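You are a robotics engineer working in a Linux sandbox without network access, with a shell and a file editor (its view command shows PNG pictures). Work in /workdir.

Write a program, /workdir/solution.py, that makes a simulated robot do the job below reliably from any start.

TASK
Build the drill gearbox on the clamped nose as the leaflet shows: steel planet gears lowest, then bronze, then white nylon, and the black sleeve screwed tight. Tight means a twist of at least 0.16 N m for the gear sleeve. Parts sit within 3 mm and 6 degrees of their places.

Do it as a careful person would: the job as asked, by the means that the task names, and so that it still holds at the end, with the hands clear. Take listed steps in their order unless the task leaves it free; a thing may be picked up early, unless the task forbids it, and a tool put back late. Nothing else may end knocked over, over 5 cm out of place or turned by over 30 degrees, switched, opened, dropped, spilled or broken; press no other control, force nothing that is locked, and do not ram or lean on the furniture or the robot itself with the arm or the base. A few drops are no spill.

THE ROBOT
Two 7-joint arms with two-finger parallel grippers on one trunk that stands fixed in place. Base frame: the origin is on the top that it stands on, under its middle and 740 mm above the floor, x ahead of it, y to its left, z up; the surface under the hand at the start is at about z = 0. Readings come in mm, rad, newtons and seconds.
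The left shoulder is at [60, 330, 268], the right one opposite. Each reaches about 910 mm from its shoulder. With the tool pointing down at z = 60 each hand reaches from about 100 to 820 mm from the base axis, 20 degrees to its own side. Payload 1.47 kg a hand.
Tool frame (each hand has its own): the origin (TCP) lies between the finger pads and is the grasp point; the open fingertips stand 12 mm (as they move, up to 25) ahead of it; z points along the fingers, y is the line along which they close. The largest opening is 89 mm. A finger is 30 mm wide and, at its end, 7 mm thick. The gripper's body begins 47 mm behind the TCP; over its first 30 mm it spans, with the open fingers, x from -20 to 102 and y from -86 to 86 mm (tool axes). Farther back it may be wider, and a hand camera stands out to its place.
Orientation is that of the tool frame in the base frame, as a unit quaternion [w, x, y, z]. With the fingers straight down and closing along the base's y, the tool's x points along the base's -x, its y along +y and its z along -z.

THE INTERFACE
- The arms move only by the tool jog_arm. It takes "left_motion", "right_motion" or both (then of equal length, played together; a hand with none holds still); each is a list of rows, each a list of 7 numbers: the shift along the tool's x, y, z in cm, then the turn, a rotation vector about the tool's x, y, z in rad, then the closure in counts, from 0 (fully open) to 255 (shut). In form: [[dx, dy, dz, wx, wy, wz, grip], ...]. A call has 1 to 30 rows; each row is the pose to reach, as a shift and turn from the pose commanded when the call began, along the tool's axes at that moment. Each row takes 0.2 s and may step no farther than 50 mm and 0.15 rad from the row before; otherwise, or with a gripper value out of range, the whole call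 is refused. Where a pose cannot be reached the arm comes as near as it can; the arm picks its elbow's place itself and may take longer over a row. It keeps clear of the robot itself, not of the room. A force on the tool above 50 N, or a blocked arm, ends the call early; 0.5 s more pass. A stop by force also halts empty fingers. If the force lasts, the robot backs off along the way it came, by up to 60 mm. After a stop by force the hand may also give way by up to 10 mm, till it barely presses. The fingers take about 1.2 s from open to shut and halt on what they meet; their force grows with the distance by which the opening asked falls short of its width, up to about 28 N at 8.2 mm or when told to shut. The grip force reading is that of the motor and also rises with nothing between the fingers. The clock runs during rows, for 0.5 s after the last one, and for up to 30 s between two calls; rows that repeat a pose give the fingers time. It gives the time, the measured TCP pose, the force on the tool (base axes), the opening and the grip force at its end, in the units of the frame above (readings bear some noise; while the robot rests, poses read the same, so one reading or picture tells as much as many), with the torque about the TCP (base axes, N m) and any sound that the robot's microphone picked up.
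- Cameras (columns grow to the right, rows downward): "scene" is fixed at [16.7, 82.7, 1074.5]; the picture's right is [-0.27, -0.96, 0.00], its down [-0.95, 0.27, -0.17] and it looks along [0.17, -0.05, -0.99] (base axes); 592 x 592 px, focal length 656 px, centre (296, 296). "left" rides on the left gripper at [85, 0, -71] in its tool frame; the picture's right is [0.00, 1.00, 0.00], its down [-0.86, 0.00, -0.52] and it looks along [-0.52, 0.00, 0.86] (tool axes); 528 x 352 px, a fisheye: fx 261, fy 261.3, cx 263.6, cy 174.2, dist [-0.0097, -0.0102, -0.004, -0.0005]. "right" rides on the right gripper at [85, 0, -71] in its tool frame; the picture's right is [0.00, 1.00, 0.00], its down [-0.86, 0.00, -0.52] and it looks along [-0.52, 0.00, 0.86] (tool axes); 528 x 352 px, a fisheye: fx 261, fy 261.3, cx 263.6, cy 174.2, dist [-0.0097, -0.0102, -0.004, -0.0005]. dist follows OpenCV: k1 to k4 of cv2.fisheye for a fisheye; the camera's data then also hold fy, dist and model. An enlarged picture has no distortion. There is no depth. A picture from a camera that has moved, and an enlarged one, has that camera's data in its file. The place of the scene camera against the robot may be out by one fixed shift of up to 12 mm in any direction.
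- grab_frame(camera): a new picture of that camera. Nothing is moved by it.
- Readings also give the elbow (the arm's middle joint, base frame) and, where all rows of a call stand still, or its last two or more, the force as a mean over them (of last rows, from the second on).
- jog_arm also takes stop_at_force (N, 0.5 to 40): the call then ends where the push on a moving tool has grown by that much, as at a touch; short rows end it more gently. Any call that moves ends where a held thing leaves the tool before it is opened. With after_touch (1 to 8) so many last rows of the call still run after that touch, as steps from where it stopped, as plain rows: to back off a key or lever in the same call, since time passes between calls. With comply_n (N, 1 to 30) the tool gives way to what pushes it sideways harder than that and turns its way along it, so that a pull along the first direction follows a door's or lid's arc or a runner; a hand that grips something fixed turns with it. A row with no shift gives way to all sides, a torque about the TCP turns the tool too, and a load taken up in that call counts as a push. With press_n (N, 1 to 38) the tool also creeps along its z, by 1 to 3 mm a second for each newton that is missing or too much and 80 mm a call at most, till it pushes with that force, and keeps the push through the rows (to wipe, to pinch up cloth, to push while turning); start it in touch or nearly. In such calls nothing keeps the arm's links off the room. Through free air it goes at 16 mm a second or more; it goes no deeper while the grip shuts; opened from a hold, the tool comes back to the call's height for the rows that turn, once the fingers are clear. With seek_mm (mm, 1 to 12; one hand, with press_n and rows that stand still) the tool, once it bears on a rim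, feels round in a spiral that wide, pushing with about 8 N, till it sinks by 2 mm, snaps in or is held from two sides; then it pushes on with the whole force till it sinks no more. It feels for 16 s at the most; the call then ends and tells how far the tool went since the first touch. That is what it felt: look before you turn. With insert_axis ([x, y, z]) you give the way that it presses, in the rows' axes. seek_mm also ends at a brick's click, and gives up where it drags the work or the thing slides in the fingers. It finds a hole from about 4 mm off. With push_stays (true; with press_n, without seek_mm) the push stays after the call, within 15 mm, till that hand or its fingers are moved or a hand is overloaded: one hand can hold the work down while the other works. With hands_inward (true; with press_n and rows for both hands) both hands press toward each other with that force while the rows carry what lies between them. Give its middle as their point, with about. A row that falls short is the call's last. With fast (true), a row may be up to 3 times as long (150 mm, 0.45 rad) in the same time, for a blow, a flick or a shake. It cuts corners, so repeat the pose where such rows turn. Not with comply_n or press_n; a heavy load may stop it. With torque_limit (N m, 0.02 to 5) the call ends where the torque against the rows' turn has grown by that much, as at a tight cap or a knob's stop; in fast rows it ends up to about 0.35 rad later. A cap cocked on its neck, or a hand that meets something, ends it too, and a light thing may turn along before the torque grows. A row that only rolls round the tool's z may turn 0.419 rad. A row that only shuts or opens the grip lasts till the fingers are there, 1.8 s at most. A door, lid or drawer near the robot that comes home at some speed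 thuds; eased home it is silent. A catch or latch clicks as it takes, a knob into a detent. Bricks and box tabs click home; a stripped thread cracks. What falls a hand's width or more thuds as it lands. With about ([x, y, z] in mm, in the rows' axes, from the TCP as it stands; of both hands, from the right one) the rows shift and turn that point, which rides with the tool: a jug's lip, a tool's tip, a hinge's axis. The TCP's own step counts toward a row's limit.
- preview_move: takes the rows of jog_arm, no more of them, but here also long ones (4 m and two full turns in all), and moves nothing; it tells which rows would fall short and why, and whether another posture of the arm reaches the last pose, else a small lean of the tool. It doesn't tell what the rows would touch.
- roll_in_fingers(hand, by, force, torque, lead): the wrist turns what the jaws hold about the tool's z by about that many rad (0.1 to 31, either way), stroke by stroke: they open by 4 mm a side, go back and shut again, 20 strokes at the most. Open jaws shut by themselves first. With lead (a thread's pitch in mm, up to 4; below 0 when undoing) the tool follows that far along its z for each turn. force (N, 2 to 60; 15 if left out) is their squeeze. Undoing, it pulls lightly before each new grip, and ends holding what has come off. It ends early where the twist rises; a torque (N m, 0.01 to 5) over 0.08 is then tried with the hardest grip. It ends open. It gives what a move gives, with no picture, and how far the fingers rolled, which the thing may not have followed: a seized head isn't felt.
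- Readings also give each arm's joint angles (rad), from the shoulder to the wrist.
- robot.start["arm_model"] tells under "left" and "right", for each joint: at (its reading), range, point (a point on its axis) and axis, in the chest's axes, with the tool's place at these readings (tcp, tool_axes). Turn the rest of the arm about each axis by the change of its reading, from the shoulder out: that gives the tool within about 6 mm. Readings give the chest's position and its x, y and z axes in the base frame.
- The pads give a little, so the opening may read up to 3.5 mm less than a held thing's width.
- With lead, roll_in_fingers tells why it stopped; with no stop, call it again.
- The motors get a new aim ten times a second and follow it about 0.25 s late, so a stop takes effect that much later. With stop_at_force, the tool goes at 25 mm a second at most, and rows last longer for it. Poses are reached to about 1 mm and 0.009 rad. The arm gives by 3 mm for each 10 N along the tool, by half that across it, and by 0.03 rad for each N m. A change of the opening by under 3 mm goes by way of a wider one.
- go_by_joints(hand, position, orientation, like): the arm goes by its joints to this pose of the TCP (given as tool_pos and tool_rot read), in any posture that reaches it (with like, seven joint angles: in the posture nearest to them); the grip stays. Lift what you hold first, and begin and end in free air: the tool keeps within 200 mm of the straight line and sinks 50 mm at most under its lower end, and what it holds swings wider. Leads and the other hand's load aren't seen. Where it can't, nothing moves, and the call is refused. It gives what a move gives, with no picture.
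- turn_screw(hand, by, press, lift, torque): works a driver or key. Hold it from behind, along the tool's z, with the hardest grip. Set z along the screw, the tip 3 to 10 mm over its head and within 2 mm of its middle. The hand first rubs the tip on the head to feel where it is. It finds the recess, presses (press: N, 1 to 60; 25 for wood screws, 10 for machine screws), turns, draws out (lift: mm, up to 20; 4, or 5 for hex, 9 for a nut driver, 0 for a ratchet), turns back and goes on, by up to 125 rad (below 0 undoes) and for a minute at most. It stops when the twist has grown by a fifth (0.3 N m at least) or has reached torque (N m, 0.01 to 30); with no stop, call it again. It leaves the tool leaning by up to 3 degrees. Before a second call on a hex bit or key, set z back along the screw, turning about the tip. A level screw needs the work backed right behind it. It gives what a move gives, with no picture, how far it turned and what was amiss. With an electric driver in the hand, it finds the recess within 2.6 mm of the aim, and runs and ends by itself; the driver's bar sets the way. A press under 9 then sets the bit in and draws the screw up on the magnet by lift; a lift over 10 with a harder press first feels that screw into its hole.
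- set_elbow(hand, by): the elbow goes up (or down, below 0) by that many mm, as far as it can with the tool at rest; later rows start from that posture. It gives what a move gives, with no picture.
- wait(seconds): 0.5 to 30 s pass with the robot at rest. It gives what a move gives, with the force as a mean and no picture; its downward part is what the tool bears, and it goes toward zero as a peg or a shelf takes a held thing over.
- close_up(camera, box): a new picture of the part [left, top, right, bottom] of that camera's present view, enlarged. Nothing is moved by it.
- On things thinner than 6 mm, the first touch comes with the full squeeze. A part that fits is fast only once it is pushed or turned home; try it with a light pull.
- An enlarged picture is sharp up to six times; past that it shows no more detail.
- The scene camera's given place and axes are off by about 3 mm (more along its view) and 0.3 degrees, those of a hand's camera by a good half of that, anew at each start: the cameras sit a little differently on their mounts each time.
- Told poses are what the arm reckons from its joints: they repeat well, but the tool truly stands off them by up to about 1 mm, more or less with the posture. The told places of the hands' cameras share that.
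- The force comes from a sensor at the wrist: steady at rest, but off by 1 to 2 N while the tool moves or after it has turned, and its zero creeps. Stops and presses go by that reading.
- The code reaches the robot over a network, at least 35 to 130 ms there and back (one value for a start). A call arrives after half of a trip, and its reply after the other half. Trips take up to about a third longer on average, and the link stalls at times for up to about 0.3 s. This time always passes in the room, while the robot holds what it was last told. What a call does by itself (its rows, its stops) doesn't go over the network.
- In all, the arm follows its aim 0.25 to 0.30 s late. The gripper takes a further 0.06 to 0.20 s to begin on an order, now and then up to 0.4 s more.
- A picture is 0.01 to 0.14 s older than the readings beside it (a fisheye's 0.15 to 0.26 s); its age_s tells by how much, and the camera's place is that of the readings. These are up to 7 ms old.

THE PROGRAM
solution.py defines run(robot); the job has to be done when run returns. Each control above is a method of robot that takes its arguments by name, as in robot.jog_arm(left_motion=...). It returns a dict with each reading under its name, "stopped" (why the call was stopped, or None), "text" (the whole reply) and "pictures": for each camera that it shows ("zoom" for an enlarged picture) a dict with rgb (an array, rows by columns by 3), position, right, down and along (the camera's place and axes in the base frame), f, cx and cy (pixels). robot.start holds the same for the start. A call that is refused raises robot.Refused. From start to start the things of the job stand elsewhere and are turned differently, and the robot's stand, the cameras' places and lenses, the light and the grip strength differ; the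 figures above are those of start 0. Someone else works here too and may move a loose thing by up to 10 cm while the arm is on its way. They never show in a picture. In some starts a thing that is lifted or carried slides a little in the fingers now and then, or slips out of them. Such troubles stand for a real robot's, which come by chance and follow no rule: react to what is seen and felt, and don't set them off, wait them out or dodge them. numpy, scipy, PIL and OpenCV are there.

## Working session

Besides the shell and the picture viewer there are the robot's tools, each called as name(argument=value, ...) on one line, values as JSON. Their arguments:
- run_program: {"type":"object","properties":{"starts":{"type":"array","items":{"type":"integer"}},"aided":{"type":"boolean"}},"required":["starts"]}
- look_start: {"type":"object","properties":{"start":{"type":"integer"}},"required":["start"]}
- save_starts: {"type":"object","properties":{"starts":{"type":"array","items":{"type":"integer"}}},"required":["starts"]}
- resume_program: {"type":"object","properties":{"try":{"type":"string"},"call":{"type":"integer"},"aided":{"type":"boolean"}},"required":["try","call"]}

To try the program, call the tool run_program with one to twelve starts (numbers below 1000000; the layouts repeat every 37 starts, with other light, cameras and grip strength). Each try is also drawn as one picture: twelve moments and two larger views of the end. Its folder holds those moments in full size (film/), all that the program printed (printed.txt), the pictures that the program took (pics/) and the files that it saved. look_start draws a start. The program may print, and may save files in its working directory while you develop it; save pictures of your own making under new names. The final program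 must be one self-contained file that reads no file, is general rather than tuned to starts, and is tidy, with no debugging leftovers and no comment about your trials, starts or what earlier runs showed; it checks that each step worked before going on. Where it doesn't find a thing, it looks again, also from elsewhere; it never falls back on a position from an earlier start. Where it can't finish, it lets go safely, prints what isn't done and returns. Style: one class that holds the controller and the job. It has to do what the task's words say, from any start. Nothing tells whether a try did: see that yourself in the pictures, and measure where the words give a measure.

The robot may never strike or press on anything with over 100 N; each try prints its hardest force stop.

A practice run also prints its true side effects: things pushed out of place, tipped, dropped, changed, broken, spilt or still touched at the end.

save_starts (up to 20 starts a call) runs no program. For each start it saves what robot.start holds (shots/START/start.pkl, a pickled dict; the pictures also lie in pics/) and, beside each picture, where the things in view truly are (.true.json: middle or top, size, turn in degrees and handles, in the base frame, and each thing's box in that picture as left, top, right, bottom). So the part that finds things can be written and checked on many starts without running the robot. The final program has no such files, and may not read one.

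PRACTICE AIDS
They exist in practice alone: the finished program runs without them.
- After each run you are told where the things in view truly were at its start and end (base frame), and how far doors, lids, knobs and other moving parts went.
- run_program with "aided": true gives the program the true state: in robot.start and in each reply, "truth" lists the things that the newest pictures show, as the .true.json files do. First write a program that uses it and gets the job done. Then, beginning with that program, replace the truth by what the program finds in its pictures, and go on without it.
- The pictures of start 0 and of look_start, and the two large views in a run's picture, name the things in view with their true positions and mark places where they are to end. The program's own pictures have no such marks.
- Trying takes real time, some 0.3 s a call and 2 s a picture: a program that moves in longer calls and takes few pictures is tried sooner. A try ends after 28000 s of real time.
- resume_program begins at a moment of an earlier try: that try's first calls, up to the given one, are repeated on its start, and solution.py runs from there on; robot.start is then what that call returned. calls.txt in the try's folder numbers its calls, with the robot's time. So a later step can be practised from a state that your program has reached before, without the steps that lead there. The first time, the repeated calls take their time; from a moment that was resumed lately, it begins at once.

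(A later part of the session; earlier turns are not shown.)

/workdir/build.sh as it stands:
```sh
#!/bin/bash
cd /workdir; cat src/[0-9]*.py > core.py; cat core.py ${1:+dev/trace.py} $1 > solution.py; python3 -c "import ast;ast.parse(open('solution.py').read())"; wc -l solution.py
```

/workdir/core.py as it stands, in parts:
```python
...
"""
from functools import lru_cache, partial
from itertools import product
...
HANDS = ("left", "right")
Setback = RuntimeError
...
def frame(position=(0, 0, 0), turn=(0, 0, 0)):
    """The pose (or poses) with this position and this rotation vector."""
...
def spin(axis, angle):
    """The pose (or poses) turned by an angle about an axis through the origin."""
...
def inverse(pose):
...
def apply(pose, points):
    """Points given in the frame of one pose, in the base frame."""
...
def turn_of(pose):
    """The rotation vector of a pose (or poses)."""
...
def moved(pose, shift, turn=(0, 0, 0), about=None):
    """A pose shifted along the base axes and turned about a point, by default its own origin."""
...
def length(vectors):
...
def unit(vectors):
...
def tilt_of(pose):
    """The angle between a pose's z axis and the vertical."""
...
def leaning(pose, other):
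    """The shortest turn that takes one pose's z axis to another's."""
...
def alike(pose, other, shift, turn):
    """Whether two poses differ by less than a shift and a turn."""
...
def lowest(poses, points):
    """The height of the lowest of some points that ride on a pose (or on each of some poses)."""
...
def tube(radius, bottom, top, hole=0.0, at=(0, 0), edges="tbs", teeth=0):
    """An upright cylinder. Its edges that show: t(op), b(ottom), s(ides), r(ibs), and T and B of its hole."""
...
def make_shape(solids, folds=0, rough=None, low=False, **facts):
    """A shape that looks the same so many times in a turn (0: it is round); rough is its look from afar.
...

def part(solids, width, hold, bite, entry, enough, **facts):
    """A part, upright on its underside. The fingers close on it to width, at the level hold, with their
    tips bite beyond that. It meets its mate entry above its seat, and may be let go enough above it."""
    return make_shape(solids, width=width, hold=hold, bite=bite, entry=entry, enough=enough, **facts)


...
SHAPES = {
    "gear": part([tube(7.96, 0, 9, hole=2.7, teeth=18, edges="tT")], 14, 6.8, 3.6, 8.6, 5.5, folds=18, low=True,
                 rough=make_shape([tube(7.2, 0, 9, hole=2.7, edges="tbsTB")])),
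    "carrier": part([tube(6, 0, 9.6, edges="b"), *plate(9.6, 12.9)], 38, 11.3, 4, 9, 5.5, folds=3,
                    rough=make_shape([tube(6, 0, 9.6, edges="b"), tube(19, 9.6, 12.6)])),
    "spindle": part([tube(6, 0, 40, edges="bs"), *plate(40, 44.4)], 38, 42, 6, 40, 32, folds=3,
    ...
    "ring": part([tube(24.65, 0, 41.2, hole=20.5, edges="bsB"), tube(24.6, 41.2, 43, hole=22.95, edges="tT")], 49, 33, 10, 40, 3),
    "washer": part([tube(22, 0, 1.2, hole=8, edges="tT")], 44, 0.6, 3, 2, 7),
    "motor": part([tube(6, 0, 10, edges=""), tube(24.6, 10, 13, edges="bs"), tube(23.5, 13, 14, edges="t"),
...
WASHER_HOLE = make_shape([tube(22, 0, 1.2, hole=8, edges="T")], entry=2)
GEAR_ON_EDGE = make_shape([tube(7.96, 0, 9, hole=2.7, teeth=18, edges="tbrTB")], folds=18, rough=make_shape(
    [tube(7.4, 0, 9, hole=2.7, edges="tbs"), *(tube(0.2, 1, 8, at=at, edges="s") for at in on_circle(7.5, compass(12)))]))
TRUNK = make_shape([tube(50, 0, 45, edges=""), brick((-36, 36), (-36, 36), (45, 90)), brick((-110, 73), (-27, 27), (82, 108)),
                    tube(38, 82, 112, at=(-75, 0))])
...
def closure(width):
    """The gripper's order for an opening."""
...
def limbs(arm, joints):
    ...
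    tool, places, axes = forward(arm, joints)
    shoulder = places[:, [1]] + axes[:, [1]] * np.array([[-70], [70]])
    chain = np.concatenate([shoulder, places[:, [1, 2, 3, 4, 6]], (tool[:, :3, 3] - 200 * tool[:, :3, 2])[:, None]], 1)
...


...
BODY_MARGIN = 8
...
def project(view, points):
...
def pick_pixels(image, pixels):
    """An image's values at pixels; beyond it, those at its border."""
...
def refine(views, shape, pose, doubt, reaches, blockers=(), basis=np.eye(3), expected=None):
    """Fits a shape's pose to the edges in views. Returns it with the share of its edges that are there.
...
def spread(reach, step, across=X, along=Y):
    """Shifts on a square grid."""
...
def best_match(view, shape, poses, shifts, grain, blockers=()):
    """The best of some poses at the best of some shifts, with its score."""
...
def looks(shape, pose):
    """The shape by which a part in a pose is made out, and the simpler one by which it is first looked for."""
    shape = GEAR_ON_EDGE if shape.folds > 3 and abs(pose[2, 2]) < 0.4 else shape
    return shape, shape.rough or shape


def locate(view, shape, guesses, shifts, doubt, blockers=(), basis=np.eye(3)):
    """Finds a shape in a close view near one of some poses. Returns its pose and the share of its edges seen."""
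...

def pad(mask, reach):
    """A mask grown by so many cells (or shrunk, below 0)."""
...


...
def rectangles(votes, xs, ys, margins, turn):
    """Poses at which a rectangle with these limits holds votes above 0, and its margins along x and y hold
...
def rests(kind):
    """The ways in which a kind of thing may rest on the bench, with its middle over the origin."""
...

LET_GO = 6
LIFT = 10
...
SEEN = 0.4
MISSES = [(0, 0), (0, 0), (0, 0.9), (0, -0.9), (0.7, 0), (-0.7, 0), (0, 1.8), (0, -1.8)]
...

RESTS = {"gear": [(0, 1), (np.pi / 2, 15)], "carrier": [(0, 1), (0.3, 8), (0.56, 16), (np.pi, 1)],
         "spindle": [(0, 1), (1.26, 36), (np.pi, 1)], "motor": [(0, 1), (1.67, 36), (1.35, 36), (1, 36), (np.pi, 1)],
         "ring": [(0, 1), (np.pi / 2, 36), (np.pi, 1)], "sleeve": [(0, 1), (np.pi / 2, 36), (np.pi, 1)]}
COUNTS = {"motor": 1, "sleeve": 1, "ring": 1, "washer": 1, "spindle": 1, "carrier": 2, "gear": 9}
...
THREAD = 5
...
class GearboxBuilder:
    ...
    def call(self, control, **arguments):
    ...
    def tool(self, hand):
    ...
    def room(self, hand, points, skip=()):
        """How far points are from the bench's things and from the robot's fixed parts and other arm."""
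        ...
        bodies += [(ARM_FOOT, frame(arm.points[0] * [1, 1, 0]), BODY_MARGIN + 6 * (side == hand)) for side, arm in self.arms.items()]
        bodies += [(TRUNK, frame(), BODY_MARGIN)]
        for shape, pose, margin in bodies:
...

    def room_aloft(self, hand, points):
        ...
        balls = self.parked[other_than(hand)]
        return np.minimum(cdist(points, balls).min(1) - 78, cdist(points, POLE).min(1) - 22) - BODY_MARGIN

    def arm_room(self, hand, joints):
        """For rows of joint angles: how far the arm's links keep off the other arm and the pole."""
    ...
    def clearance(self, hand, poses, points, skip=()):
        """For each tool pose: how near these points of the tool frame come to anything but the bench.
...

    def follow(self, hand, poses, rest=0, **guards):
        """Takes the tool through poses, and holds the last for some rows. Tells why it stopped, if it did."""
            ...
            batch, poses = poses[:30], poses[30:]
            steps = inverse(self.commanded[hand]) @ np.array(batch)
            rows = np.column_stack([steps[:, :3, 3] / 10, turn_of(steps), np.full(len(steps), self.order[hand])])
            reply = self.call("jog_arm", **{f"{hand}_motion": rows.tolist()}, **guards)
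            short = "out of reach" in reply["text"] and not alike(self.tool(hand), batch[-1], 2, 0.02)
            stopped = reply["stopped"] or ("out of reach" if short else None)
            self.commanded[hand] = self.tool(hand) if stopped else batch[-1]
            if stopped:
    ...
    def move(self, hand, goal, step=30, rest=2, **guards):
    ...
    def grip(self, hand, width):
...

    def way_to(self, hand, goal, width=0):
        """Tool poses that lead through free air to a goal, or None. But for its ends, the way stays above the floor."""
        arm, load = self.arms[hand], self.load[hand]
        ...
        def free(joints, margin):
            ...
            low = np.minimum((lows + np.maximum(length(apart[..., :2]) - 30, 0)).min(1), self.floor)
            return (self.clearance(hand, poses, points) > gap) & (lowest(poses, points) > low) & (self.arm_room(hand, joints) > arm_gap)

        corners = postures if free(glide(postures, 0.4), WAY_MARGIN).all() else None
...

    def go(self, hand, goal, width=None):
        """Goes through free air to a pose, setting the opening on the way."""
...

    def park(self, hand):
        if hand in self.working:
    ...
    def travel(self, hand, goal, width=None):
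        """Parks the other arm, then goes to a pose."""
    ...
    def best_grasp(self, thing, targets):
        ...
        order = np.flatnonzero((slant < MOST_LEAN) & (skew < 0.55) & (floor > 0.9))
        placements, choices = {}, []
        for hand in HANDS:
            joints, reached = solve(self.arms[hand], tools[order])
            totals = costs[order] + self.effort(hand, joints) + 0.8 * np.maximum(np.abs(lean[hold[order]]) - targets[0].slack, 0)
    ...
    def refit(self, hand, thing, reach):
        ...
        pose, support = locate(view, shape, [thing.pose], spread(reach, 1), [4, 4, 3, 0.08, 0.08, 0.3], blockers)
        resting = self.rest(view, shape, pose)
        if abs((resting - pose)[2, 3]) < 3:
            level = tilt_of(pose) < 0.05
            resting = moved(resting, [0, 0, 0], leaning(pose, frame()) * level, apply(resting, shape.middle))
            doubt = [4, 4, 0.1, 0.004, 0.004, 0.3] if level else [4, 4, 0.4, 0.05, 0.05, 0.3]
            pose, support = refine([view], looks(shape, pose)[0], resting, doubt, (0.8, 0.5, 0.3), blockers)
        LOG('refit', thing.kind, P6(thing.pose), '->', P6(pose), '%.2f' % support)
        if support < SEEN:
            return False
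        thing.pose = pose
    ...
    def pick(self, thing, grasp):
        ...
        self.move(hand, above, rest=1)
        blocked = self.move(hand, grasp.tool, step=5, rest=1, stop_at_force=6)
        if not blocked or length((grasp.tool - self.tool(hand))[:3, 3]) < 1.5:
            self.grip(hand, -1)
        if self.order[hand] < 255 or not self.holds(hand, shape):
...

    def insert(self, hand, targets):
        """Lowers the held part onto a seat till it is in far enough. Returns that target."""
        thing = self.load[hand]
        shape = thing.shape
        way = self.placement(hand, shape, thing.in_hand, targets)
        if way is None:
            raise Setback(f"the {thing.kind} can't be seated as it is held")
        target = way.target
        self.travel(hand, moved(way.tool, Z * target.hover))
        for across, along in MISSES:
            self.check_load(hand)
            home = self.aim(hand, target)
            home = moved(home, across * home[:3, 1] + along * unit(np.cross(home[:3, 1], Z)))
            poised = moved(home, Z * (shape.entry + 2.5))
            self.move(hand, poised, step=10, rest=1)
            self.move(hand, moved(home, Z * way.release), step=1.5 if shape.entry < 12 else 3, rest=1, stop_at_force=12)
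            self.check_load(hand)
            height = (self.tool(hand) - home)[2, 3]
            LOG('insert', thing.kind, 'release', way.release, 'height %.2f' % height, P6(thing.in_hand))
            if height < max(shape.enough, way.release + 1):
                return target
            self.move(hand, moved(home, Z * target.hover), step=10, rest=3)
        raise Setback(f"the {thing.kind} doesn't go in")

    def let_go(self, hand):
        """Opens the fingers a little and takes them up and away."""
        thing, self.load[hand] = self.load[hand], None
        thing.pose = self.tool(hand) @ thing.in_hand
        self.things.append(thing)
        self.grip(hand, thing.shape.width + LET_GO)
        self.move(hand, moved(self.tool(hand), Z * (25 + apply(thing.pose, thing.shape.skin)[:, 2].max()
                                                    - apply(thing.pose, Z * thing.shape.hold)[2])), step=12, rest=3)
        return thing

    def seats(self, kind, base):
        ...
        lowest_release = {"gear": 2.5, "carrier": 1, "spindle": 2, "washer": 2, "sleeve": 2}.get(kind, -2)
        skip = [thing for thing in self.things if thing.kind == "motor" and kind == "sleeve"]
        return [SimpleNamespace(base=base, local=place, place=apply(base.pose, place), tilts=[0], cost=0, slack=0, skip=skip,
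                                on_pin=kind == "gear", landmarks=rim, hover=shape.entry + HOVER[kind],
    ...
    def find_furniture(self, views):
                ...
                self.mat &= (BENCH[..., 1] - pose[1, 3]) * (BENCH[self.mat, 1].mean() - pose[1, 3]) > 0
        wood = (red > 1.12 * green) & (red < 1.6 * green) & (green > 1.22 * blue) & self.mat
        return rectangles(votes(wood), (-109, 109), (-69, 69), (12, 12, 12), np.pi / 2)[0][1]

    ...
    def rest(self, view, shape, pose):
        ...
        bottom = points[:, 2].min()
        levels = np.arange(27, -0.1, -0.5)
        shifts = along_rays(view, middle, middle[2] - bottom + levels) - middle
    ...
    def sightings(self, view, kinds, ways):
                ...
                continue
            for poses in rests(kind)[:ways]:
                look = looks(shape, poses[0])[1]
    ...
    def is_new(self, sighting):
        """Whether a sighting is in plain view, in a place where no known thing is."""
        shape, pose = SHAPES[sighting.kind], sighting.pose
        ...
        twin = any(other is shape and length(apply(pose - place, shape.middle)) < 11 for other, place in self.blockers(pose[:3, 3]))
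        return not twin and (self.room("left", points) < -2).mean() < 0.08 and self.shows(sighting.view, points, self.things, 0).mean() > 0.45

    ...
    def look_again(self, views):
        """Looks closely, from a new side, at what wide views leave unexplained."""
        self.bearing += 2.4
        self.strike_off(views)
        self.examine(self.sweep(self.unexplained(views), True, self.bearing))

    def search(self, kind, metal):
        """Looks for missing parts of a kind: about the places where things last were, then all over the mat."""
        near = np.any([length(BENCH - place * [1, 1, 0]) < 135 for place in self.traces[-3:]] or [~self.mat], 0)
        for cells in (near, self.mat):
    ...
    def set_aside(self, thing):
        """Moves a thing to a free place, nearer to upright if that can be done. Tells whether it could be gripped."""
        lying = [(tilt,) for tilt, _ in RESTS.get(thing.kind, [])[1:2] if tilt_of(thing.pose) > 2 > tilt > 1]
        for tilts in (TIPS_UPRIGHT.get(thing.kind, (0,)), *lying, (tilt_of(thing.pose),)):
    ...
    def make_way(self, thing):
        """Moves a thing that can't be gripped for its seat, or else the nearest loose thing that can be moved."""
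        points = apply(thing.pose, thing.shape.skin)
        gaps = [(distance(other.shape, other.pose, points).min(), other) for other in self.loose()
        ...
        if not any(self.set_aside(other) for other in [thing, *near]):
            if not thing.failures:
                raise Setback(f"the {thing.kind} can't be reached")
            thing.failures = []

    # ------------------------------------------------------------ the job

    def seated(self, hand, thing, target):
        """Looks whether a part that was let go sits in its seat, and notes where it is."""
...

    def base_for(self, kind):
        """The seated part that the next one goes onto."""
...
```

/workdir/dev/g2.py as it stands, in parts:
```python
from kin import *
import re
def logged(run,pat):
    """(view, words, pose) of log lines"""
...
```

```bash
cd /workdir; cut -c1-420 runs/033_start38/log.txt | grep -v "^left_\|^chest\|^right_w\|^right_f\|^right_g"
```

```text
WALL 05:05:43
['stopped', 'text', 'every row is in reach', 'pictures'] None every row is in reach 0.11479878425598145
['stopped', 'text', 'every row is in reach', 'pictures'] None every row is in reach 0.1322031021118164
['stopped', 'text', 'right hand would fall short', 'pictures'] None right hand would fall short: row 1 (row 1: the arm would meet the other arm; short by 15.0 mm and 0.0 rad; no clear posture reaches the last pose from here; it does with the tool turned by [0.07, 0.244, -0.052] rad about the base axes) 0.13481545448303223
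['stopped', 'text', 'every row is in reach', 'pictures'] None every row is in reach 0.12249422073364258
['stopped', 'text', 'right hand would fall short', 'pictures'] None right hand would fall short: row 1 (row 1: the arm would meet the other arm; short by 15.0 mm and 0.0 rad; no clear posture reaches the last pose from here; it does with the tool turned by [0.227, 0.14, 0.0] rad about the base axes) 0.1324751377105713
['stopped', 'text', 'every row is in reach', 'pictures'] None every row is in reach 0.09699749946594238
['stopped', 'text', 'every row is in reach', 'pictures'] None every row is in reach 0.12865328788757324
['stopped', 'text', 'right hand would fall short', 'pictures'] None right hand would fall short: row 1 (row 1: the arm would meet the other arm; short by 15.0 mm and 0.0 rad; no clear posture reaches the last pose from here; it does with the tool turned by [0.227, 0.14, 0.0] rad about the base axes) 0.14881253242492676
[0.899, 0.134, 0.871, 1.602, -0.18, 1.744, -0.346] [74.0, -247.8, 553.9] [0.066, -0.482, -0.803, 2.051, -0.34, 1.445, 0.312] [-41.0, 374.0, 544.8]
model [[ 1.7   0.09  0.    1.61 -0.1   1.73 -0.42]] [50.64] [30.21]
  #1 jog_ r n7 1.2s [167.1 -131.1 340.6|tilt 0.3 yaw 135] F [-0.1, -0.9, -0.1] Tz 0.0 w 88.5 0.0 q3 0.13 
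None
  #2 go_b r n0 1.3s [286.2 -647.5 328.0|tilt 0.1 yaw -55] F [-0.8, 3.3, 0.5] Tz 0.0 w 88.5 0.1 q3 -0.03 
clock: 579.6
right_tool_pos: [286.0, -647.3, 328.0]
right_tool_rot: [-0.001, 0.888, -0.459, 0.0]
right_joint angles: [-0.915, -0.304, -0.033, 2.063, -0.009, 1.382, 0.01]
right_elbow: [36.0, -300.9, 563.0]
```

```bash
cd /workdir; cat > /tmp/a.py <<'E'
from g2 import *
ims=[]
for run,st,ns,kind in (('032_start54','s08',(221,239),'sleeve'),('032_start63','s00',(39,41),'ring')):
    V=load(run); b=fromdump(run,st)
    b.things=[t for t in b.things if t.kind!=kind]
    for n in ns:
        v=V[n]; f=max(b.sightings(v,[kind],9),key=lambda s:s.support)
        print(n,P6(f.pose),f.support)
        ims.append(crop(v,[(SHAPES[kind],f.pose)]+[(t.shape,t.pose,(255,0,0)) for t in b.things if t.kind=='block'],apply(f.pose,Z*25),70,400,spacing=1.5))
sheet(ims,4)
E
./py /tmp/a.py
```

```text
221 [228.52 -255.38 42.56|tilt 94.6 yaw -85.1] 0.882728514506426
239 [228.60 -255.66 42.69|tilt 94.7 yaw -84.7] 0.9107659611022596
39 [248.07 -219.52 37.74|tilt 90.8 yaw 34.7] 0.7688855943904639
41 [423.06 -208.53 50.52|tilt 93.2 yaw -10.0] 0.5890308684289158
```

View /tmp/o.png

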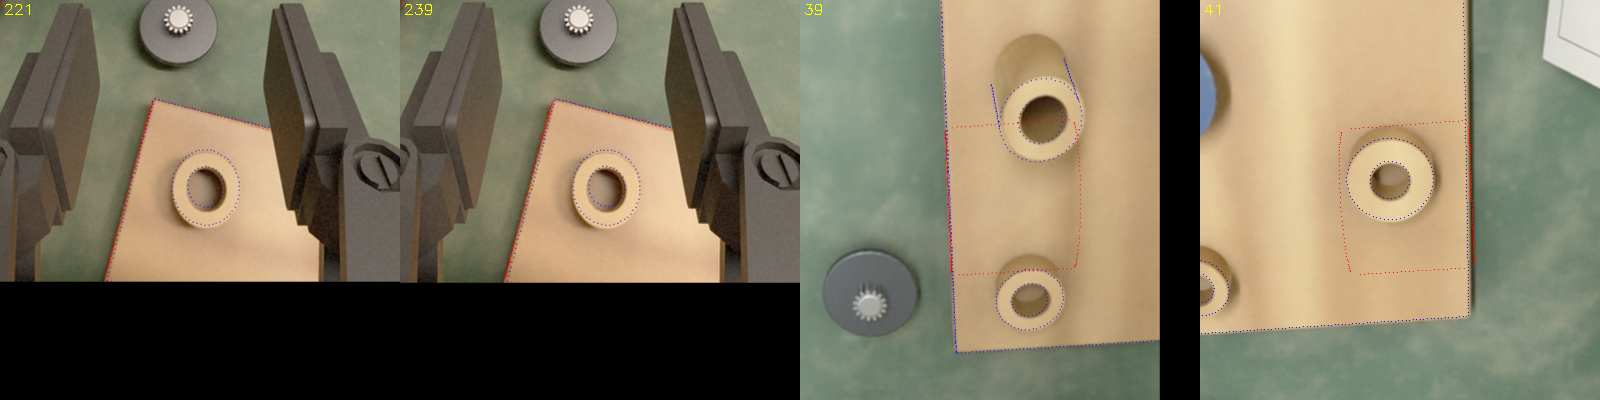

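```bash
cd /workdir; cat dev/sub.py; cat > /tmp/e.py <<'E'
from sub import *
sub(1,'from functools','import re\nfrom functools')
# shapes
sub(2,'''def part(solids, width, hold, bite, entry, enough, **facts):
    """A part, upright on its underside. The fingers close on it to width, at the level hold, with their
    tips bite beyond that. It meets its mate entry above its seat, and may be let go enough above it."""
    return make_shape(solids, width=width, hold=hold, bite=bite, entry=entry, enough=enough, **facts)''',
'''def part(solids, width, hold, bite, entry, enough, dip=0.0, **facts):
    """A part, upright on its underside. The fingers close on it to width, at the level hold, with their
    tips bite beyond that, and dip more unless they touch down first. It meets its mate entry above
    its seat, and may be let go enough above it."""
    return make_shape(solids, width=width, hold=hold, bite=bite, entry=entry, enough=enough, dip=dip, **facts)''')
sub(2,'44, 0.6, 3, 2, 7)','44, 0.6, -2, 2, 7.5, dip=5.4)')
sub(2,'TRUNK = make_shape','''CARRIER_ON_PINS = make_shape([tube(4.4, 0, 0.6, edges="b"), tube(6.6, 0.6, 9, teeth=15, edges="b"), tube(19.17, 9.6, 12.25)],
                             folds=15, rough=make_shape([tube(5.8, 0, 9.6, edges="b"), tube(19, 9.6, 12.6)]))
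TRUNK = make_shape''')
sub(4,'''    shape = GEAR_ON_EDGE if shape.folds > 3 and abs(pose[2, 2]) < 0.4 else shape
''','''    if shape is SHAPES["gear"] and abs(pose[2, 2]) < 0.4:
        shape = GEAR_ON_EDGE
    elif shape is SHAPES["carrier"] and pose[2, 2] < -0.7:
        shape = CARRIER_ON_PINS
''')
sub(4,'''def pad(mask''','''def wooden(rgb):
    red, green, blue = np.moveaxis(rgb, -1, 0)
    return (red > 1.12 * green) & (red < 1.6 * green) & (green > 1.22 * blue)


def pad(mask''')
sub(8,'''        wood = (red > 1.12 * green) & (red < 1.6 * green) & (green > 1.22 * blue) & self.mat
        return rectangles(votes(wood),''','''        return rectangles(votes(wooden(colour) & self.mat),''')
sub(8,'''        return not twin and (self.room("left", points) < -2).mean() < 0.08 and self.shows(sighting.view, points, self.things, 0).mean() > 0.45''',
'''        seen = self.shows(sighting.view, points, self.things, 0)
        if twin or (self.room("left", points) < -2).mean() > 0.08 or seen.mean() < 0.45:
            return False
        within = 0.85 * points[seen] + 0.15 * apply(pose, shape.middle)
        return sighting.kind == "gear" or wooden(pick_pixels(sighting.view.rgb, project(sighting.view, within))).mean() < 0.6''')
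sub(8,'"""Whether a sighting is in plain view, in a place where no known thing is."""','"""Whether a sighting is in plain view, in a place where no known thing is, and isn\'t just wood."""')
sub(8,'levels = np.arange(27, -0.1, -0.5)','levels = np.linspace(26.4, 0, 54)')
sub(8,'rests(kind)[:ways]:','rests(kind)[:ways if kind in self.missing() else min(ways, 2)]:')
sub(5,'"carrier": [(0, 1), (0.3, 8), (0.56, 16), (np.pi, 1)]','"carrier": [(0, 1), (0.56, 16), (0.3, 8), (np.pi, 1)]')
sub(5,'"ring": [(0, 1), (np.pi / 2, 36), (np.pi, 1)], "sleeve": [(0, 1), (np.pi / 2, 36), (np.pi, 1)]','"ring": [(0, 1), (np.pi, 1), (np.pi / 2, 36)], "sleeve": [(0, 1), (np.pi, 1), (np.pi / 2, 36)]')
sub(9,'''[(tilt,) for tilt, _ in RESTS.get(thing.kind, [])[1:2] if tilt_of(thing.pose) > 2 > tilt > 1]''','''[(tilt,) for tilt, _ in RESTS.get(thing.kind, []) if tilt_of(thing.pose) > 2 > tilt > 1][:1]''')
# refit
cut(7,'''        resting = self.rest(view, shape, pose)
''','''        LOG('refit',''','''        resting = self.rest(view, shape, pose)
        level = abs(pose[2, 2]) > 0.998
        flat = spin(X, np.pi * (pose[2, 2] < 0))
        resting = moved(resting, [0, 0, 0], leaning(pose, flat) * level, apply(resting, shape.middle))
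        doubt = [4, 4, 0.1, 0.004, 0.004, 0.3] if level else [4, 4, 0.4, 0.05, 0.05, 0.3]
        resting, borne = refine([view], looks(shape, pose)[0], resting, doubt, (0.8, 0.5, 0.3), blockers)
        if apply(pose - resting, shape.middle)[2] < 3 or borne > support - 0.1:
            pose, support = resting, borne
''')
# empties
sub(7,'''        placements, choices = {}, []
        for hand in HANDS:
''','''        placements, choices = {}, []
        for hand in HANDS if len(order) else ():
''')
# dip
sub(7,'''        blocked = self.move(hand, grasp.tool, step=5, rest=1, stop_at_force=6)
        if not blocked or length((grasp.tool - self.tool(hand))[:3, 3]) < 1.5:
''','''        self.move(hand, grasp.tool @ frame(Z * shape.dip), step=5, rest=1, stop_at_force=6)
        if apply(inverse(grasp.tool), self.tool(hand)[:3, 3])[2] > -1.5:
''')
sub(7,'''        self.grip(hand, thing.shape.width + LET_GO)
''','''        for slack in (1.8, LET_GO):
            self.grip(hand, thing.shape.width + slack)
''')
sub(7,'"""Opens the fingers a little and takes them up and away."""','"""Opens the fingers, at first so little that they guide the thing as it settles, and takes them up and away."""')
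sub(7,'''        skip = [thing for thing in self.things if thing.kind == "motor" and kind == "sleeve"]
''','''        skip = [thing for thing in self.things if thing.kind == {"sleeve": "motor", "washer": "ring"}.get(kind)]
''')
# other arm / trunk margins
sub(3,'np.array([[-70], [70]])','np.array([[-40], [40]])')
sub(6,'cdist(points, balls).min(1) - 78,','cdist(points, balls).min(1) - 103,')
sub(6,'bodies += [(TRUNK, frame(), BODY_MARGIN)]','bodies += [(TRUNK, frame(), 4)]')
sub(2,'TRUNK = make_shape([tube(50, 0, 45','TRUNK = make_shape([tube(53, 0, 45')
# preview
sub(6,'''    def way_to(self, hand, goal, width=0):
        """Tool poses that lead through free air to a goal, or None. But for its ends, the way stays above the floor."""''',
'''    def way_to(self, hand, goal, width=0, jams=()):
        """Tool poses that lead through free air to a goal and round the places of jams, or None.
        But for its ends, the way stays above the floor."""''')
sub(6,'''            return (self.clearance(hand, poses, points) > gap) & (lowest(poses, points) > low) & (self.arm_room(hand, joints) > arm_gap)
''','''            clear = (self.clearance(hand, poses, points) > gap) & (lowest(poses, points) > low) & (self.arm_room(hand, joints) > arm_gap)
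            for jam in jams:
                clear &= length(poses[:, :3, 3] - jam) > min(70, 0.8 * length(ends[:, :3, 3] - jam).min())
            return clear
''')
cut(6,'    def go(self','    def park(','''    def jam_on(self, hand, way):
        """Where on a way the arm would fall short, or None."""
        way = way[::-(len(way) // 30 + 1)][::-1]
        text = self.call("preview_move", **{f"{hand}_motion": self.rows(hand, way)})["text"]
        for row, shift, turn in re.findall(r"row (\\d+): [^;]*; short by ([\\d.]+) mm and ([\\d.]+) rad", text):
            if float(shift) > 2.5 or float(turn) > 0.03:
                return way[int(row) - 1][:3, 3]
        return None

    def go(self, hand, goal, width=None):
        """Goes through free air to a pose, setting the opening on the way. Where the arm falls short, it backs off."""
        jams = []
        for _ in range(5):
            way = self.way_to(hand, goal, width or 0, jams)
            if way is None:
                break
            jam = self.jam_on(hand, way)
            if jam is None:
                if width is not None:
                    self.order[hand] = closure(width)
                stopped = self.follow(hand, way, rest=3)
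                if not stopped and alike(self.tool(hand), goal, 2.5, 0.03):
                    return
                if stopped not in (None, SHORT):
                    raise Setback(f"the hand was stopped on its way ({stopped})")
                jam = self.tool(hand)[:3, 3]
                self.move(hand, way[max(length(np.array(way)[:, :3, 3] - jam).argmin() - 2, 0)])
            elif length(jam - goal[:3, 3]) < 5:
                break
            jams.append(jam)
        raise Setback("there is no free way for the hand")

''')
sub(6,'''    def follow(self''','''    def rows(self, hand, poses):
        steps = inverse(self.commanded[hand]) @ np.array(poses)
        return np.column_stack([steps[:, :3, 3] / 10, turn_of(steps), np.full(len(steps), self.order[hand])]).tolist()

    def follow(self''')
sub(6,'''            steps = inverse(self.commanded[hand]) @ np.array(batch)
            rows = np.column_stack([steps[:, :3, 3] / 10, turn_of(steps), np.full(len(steps), self.order[hand])])
            reply = self.call("jog_arm", **{f"{hand}_motion": rows.tolist()}, **guards)
            short = "out of reach" in reply["text"] and not alike(self.tool(hand), batch[-1], 2, 0.02)
            stopped = reply["stopped"] or ("out of reach" if short else None)
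''','''            reply = self.call("jog_arm", **{f"{hand}_motion": self.rows(hand, batch)}, **guards)
            short = SHORT in reply["text"] and not alike(self.tool(hand), batch[-1], 2, 0.02)
            stopped = reply["stopped"] or (SHORT if short else None)
''')
sub(5,'LET_GO = 6','SHORT = "out of reach"\nLET_GO = 6')
# unreachable: look again
sub(9,'''            if not thing.failures:
                raise Setback''','''            if not thing.failures:
                for other in [thing, *near]:
                    self.forget(other)
                raise Setback''')
E
./py /tmp/e.py; ./build.sh; python3 dev/names.py core.py
```

```text
def sub(f,a,b,n=1):
    f='/workdir/src/'+[x for x in __import__('os').listdir('/workdir/src') if x.startswith(str(f))][0] if isinstance(f,int) else f
    s=open(f).read(); assert a in s,(f,a); open(f,'w').write(s.replace(a,b,n))
def cut(f,a,b,new):
    f='/workdir/src/'+[x for x in __import__('os').listdir('/workdir/src') if x.startswith(str(f))][0] if isinstance(f,int) else f
    s=open(f).read(); i=s.index(a); j=s.index(b,i+1) if b else len(s); open(f,'w').write(s[:i]+new+s[j:])
1754 solution.py
unused []
no such attr set() unused methods set()
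```

```bash
cd /workdir; cat > /tmp/e.py <<'E'
from sub import *
sub(9,'''                for other in [thing, *near]:
                    self.forget(other)
''','''                self.bearing += 2.4
                view = self.look(apply(thing.pose, thing.shape.middle), 100, 260, 0.45, bearing=self.bearing)
                if view:
                    for other in [thing, *near]:
                        self.forget(other)
                    self.examine([view])
''')
sub(9,'''or else the nearest loose thing that can be moved."""''','''or else the nearest loose thing that can be moved.
        Where none can, they are all made out anew."""''')
cut(9,'    def seated(','    def base_for(','''    def seat_of(self, thing, target):
        """The pose in which a part comes to rest in a seat."""
        return frame(apply(target.base.pose, target.local) + Z * THREAD * (thing.kind == "sleeve"))

    def settle(self, thing, seats, play):
        """Notes a part as seated if it lies in one of some seats, but for some play. Tells whether it does."""
        for target in seats:
            seat, pose = self.seat_of(thing, target), thing.pose
            if length(apply(pose - seat, thing.shape.middle)) < play and tilt_of(pose) < 0.07:
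                thing.pose, thing.base = moved(pose, Z * (seat - pose)[2, 3], leaning(pose, frame())), target.base
        return thing.base is not None

    def seated(self, hand, thing, target):
        """Looks whether a part that was let go sits in its seat, and notes where it is."""
        shape, seat = WASHER_HOLE if thing.kind == "washer" else thing.shape, self.seat_of(thing, target)
        points = np.vstack([apply(seat, thing.shape.skin), target.landmarks])
        middle = (points.min(0) + points.max(0)) / 2
        view = self.picture(hand, middle, length(points - middle).max() + 4)
        blockers = self.blockers(seat[:3, 3], [thing, self.clamp])
        pose, support = locate(view, shape, [seat], spread(4, 0.7), [3, 3, 0.1, 0.02, 0.02, 0.3], blockers)
        if thing.kind == "gear":
            thing.pose, thing.base = seat, target.base
            self.sight(view, target.base, [])
        LOG('VERIFY', thing.kind, P6(pose), 'seat', P6(self.seat_of(thing, target)), 'off %.2f' % length(apply(pose - self.seat_of(thing, target), shape.middle)), '%.2f' % support)
        thing.pose, thing.base = pose, None
        if support > SEEN and self.settle(thing, [target], 1.5):
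            return True
        higher = frame(np.outer(np.arange(0, shape.entry + 6, 2), Z)) @ seat
        pose, _ = best_match(view, looks(shape, seat)[1], higher, spread(3, 1), 0.7, [*blockers, (view.hand, view.tool)])
        thing.pose, support = locate(view, shape, [pose], spread(12, 1), [3, 3, 3, 0.15, 0.15, 0.3], blockers)
        LOG('NOT SEATED?', P6(thing.pose), '%.2f' % support)
        if support < SEEN:
            self.forget(thing)
        return support > SEEN and self.settle(thing, [target], 2)

''')
sub(9,'''                return False
            if grasp:
                self.pick(thing, grasp)
                target''','''                return False
            if self.settle(thing, seats, 2):
                return True
            if grasp:
                self.pick(thing, grasp)
                target''')
cut(7,'    def insert(','    def let_go(','''    def insert(self, hand, targets):
        """Takes the held part to a seat and into it. Returns that target, also if the part slips out right over it."""
        thing = self.load[hand]
        way = self.placement(hand, thing.shape, thing.in_hand, targets)
        if way is None:
            raise Setback(f"the {thing.kind} can't be seated as it is held")
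        try:
            self.travel(hand, moved(way.tool, Z * way.target.hover))
            self.lower(hand, way)
        except Setback:
            if self.holds(hand, thing.shape) or length((self.tool(hand) - way.tool)[:2, 3]) > 15:
                raise
        return way.target

    def lower(self, hand, way):
        """Lowers the held part onto its seat till it is in far enough."""
        thing, target = self.load[hand], way.target
        shape = thing.shape
        for across, along in MISSES:
            self.check_load(hand)
            home = self.aim(hand, target)
            home = moved(home, across * home[:3, 1] + along * unit(np.cross(home[:3, 1], Z)))
            poised = moved(home, Z * (shape.entry + shape.dip + 2.5))
            self.move(hand, poised, step=10, rest=1)
            self.move(hand, moved(home, Z * way.release), step=1.5 if shape.entry < 12 else 3, rest=1, stop_at_force=12)
            self.check_load(hand)
            height = (self.tool(hand) - home)[2, 3]
            LOG('insert', thing.kind, 'release', way.release, 'height %.2f' % height, P6(thing.in_hand))
            if height < max(shape.enough, way.release + 1):
                return
            self.move(hand, moved(home, Z * target.hover), step=10, rest=3)
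        raise Setback(f"the {thing.kind} doesn't go in")

''')
E
./py /tmp/e.py; ./build.sh; python3 dev/names.py core.py; cat dev/det.py | head -40
```

```text
1777 solution.py
unused []
no such attr set() unused methods set()
from off import *
from tools_truth import truth
KIND = {'output spindle': 'spindle', 'planet carrier': 'carrier', 'ring gear': 'ring', 'thrust washer': 'washer', 'drill motor': 'motor', 'gear sleeve': 'sleeve'}
def views_of(run):
    V=list(load(run).values())
    return [v for v in V if v.f<900],[v for v in V if 900<=v.f and v.eye[2]>300]
def report(b,T):
    T=list(T); out=[]
    for th in b.things:
        if th.kind not in COUNTS: continue
        m=apply(th.pose,th.shape.middle); tr=[t for t in T if KIND.get(t['name'],'gear')==th.kind and length(m-t['centre'])<12]
        if tr: T.remove(tr[0]); th.true=tr[0]['name'].split()[0]
        d=np.round(m-tr[0]['centre']).astype(int) if tr else None; dt=np.degrees(tilt_of(th.pose))-(tr[0]['tilt'] if tr else 0)
        if not tr or abs(d).max()>3 or abs(dt)>4 or th.support[0]<0.8 or tr[0]['tilt']>5: out.append('%s%s t%d(%+d) s%.2f v%d %s'%('' if tr else 'FALSE ',th.kind,np.degrees(tilt_of(th.pose)),dt,th.support[0],th.support[2],d if tr else m.round()))
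    print('   ','; '.join(out)); 
    if T: print('    MISSED',[(t['name'],t['centre'],t['tilt']) for t in T])
def do(run):
    i=int(run.split('start')[1]); b=builder(i); coarse,close=views_of(run); t=time.time()
    mid=b.find_furniture(coarse); b.find_nose(coarse); b.find_block(close,mid); t1=time.time(); b.recognise(close,1,0.85); t2=time.time(); b.recognise(close,9,0.75); b.recognise(close+coarse,9,0.62)
    print(run,len(coarse),len(close),'%.1f %.1f %.1f'%(t1-t,t2-t1,time.time()-t2),P6(b.clamp.pose)); report(b,truth(i%37)); return b,coarse,close
if __name__=='__main__':
    for run in sys.argv[1:]: do(run)
```

```bash
cd /workdir; cat > dev/det2.py <<'E'
from g2 import *
from tools_truth import truth
KIND = {'output spindle': 'spindle', 'planet carrier': 'carrier', 'ring gear': 'ring', 'thrust washer': 'washer', 'drill motor': 'motor', 'gear sleeve': 'sleeve'}
def do(run):
    i=int(run.split('start')[1]); b=fromdump(run,'s00'); V=load(run)
    last=int(re.search(r'DUMP s00 (\d+)',open(f'/workdir/runs/{run}/log.txt').read())[1])
    b.things=[t for t in b.things if t.kind not in COUNTS]
    close=[v for n,v in V.items() if n<=last and 900<=v.f and v.eye[2]>300]; near=[v for n,v in V.items() if n<=last and v.eye[2]<300 and length(v.point[:2]-b.nose.pose[:2,3])>3]
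    found=[]; core.LOG=lambda *a: found.append(a) if a[0]=='FOUND' else 0
    b.recognise(close,b.missing(),.85,1); d=b.recognise(close,b.missing(),.77)
    d=[s for s in d if s.kind in b.missing() and b.is_new(s)]
    if b.missing(): b.recognise(near,b.missing(),.65)
    T=[t for t in truth(i%37) if t['name'] in KIND or 'planet gear' in t['name']]; out=[]
    for th,f in zip(b.loose(),found):
        m=apply(th.pose,th.shape.middle); tr=[t for t in T if KIND.get(t['name'],'gear')==th.kind and length(m-t['centre'])<14]
        if tr: T.remove(tr[0])
        dd=np.round(m-tr[0]['centre']).astype(int) if tr else m.round(); dt=np.degrees(tilt_of(th.pose))-(tr[0]['tilt'] if tr else 0)
        if not tr or abs(dd).max()>4 or abs(dt)>5 or th.kind=='carrier': out.append('%s%s t%d(%+d) s%s/%s %s'%('' if tr else 'FALSE ',th.kind,np.degrees(tilt_of(th.pose)),dt,f[3],f[4],dd))
    print(run,'; '.join(out),'DOUBT',[(s.kind,int(np.degrees(tilt_of(s.pose))),round(s.support,2)) for s in d[:4]],'MISSED',[(t['name'],t['centre']) for t in T],flush=True)
for run in sys.argv[1:]: do(run)
E
(./py det2.py 032_start{37,38,39,40} > /tmp/d1 2>&1 &  ./py det2.py 032_start{44,46,54,63} > /tmp/d2 2>&1; wait); cat /tmp/d1 /tmp/d2
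```

```text
032_start37 carrier t3(+3) s0.86/0.85 [ 0 -1  0]; carrier t31(+0) s0.85/0.77 [0 0 1] DOUBT [('gear', 0, 0.72)] MISSED []
032_start38 carrier t31(+0) s0.87/0.77 [-1  1  1]; carrier t1(+1) s0.72/0.65 [-1  0 -1] DOUBT [('carrier', 177, 0.61), ('carrier', 27, 0.59), ('carrier', 2, 0.57), ('carrier', 0, 0.55)] MISSED []
032_start39 carrier t30(+0) s0.85/0.77 [0 1 1]; carrier t0(+0) s0.85/0.77 [-1  0  0] DOUBT [] MISSED []
032_start40 spindle t0(+0) s0.87/0.85 [ 4 -3 -9]; carrier t1(+1) s0.86/0.85 [1 0 0]; carrier t0(+0) s0.78/0.77 [ 0 -2  0] DOUBT [] MISSED [('steel planet gear', [406.0, 107.0, 5.0])]
032_start44 carrier t0(+0) s0.88/0.77 [0 0 0]; carrier t1(+1) s0.83/0.77 [1 0 0] DOUBT [('spindle', 1, 0.66), ('spindle', 2, 0.65), ('spindle', 71, 0.62), ('spindle', 3, 0.59)] MISSED []
032_start46 carrier t0(+0) s0.86/0.85 [1 0 0]; carrier t0(+0) s0.78/0.65 [0 0 0] DOUBT [('carrier', 2, 0.77), ('spindle', 72, 0.68), ('spindle', 1, 0.67), ('carrier', 0, 0.72)] MISSED []
032_start54 carrier t178(-1) s0.97/0.77 [-2  0  0]; carrier t31(+0) s0.87/0.77 [-1  0  1] DOUBT [('gear', 90, 0.72), ('gear', 89, 0.64), ('gear', 90, 0.64)] MISSED []
032_start63 carrier t179(+0) s0.90/0.77 [-1  0  0]; carrier t0(+0) s0.84/0.77 [0 0 0] DOUBT [] MISSED []
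```

```bash
cd /workdir; ./build.sh dev/full.py
```

```text
1840 solution.py
```

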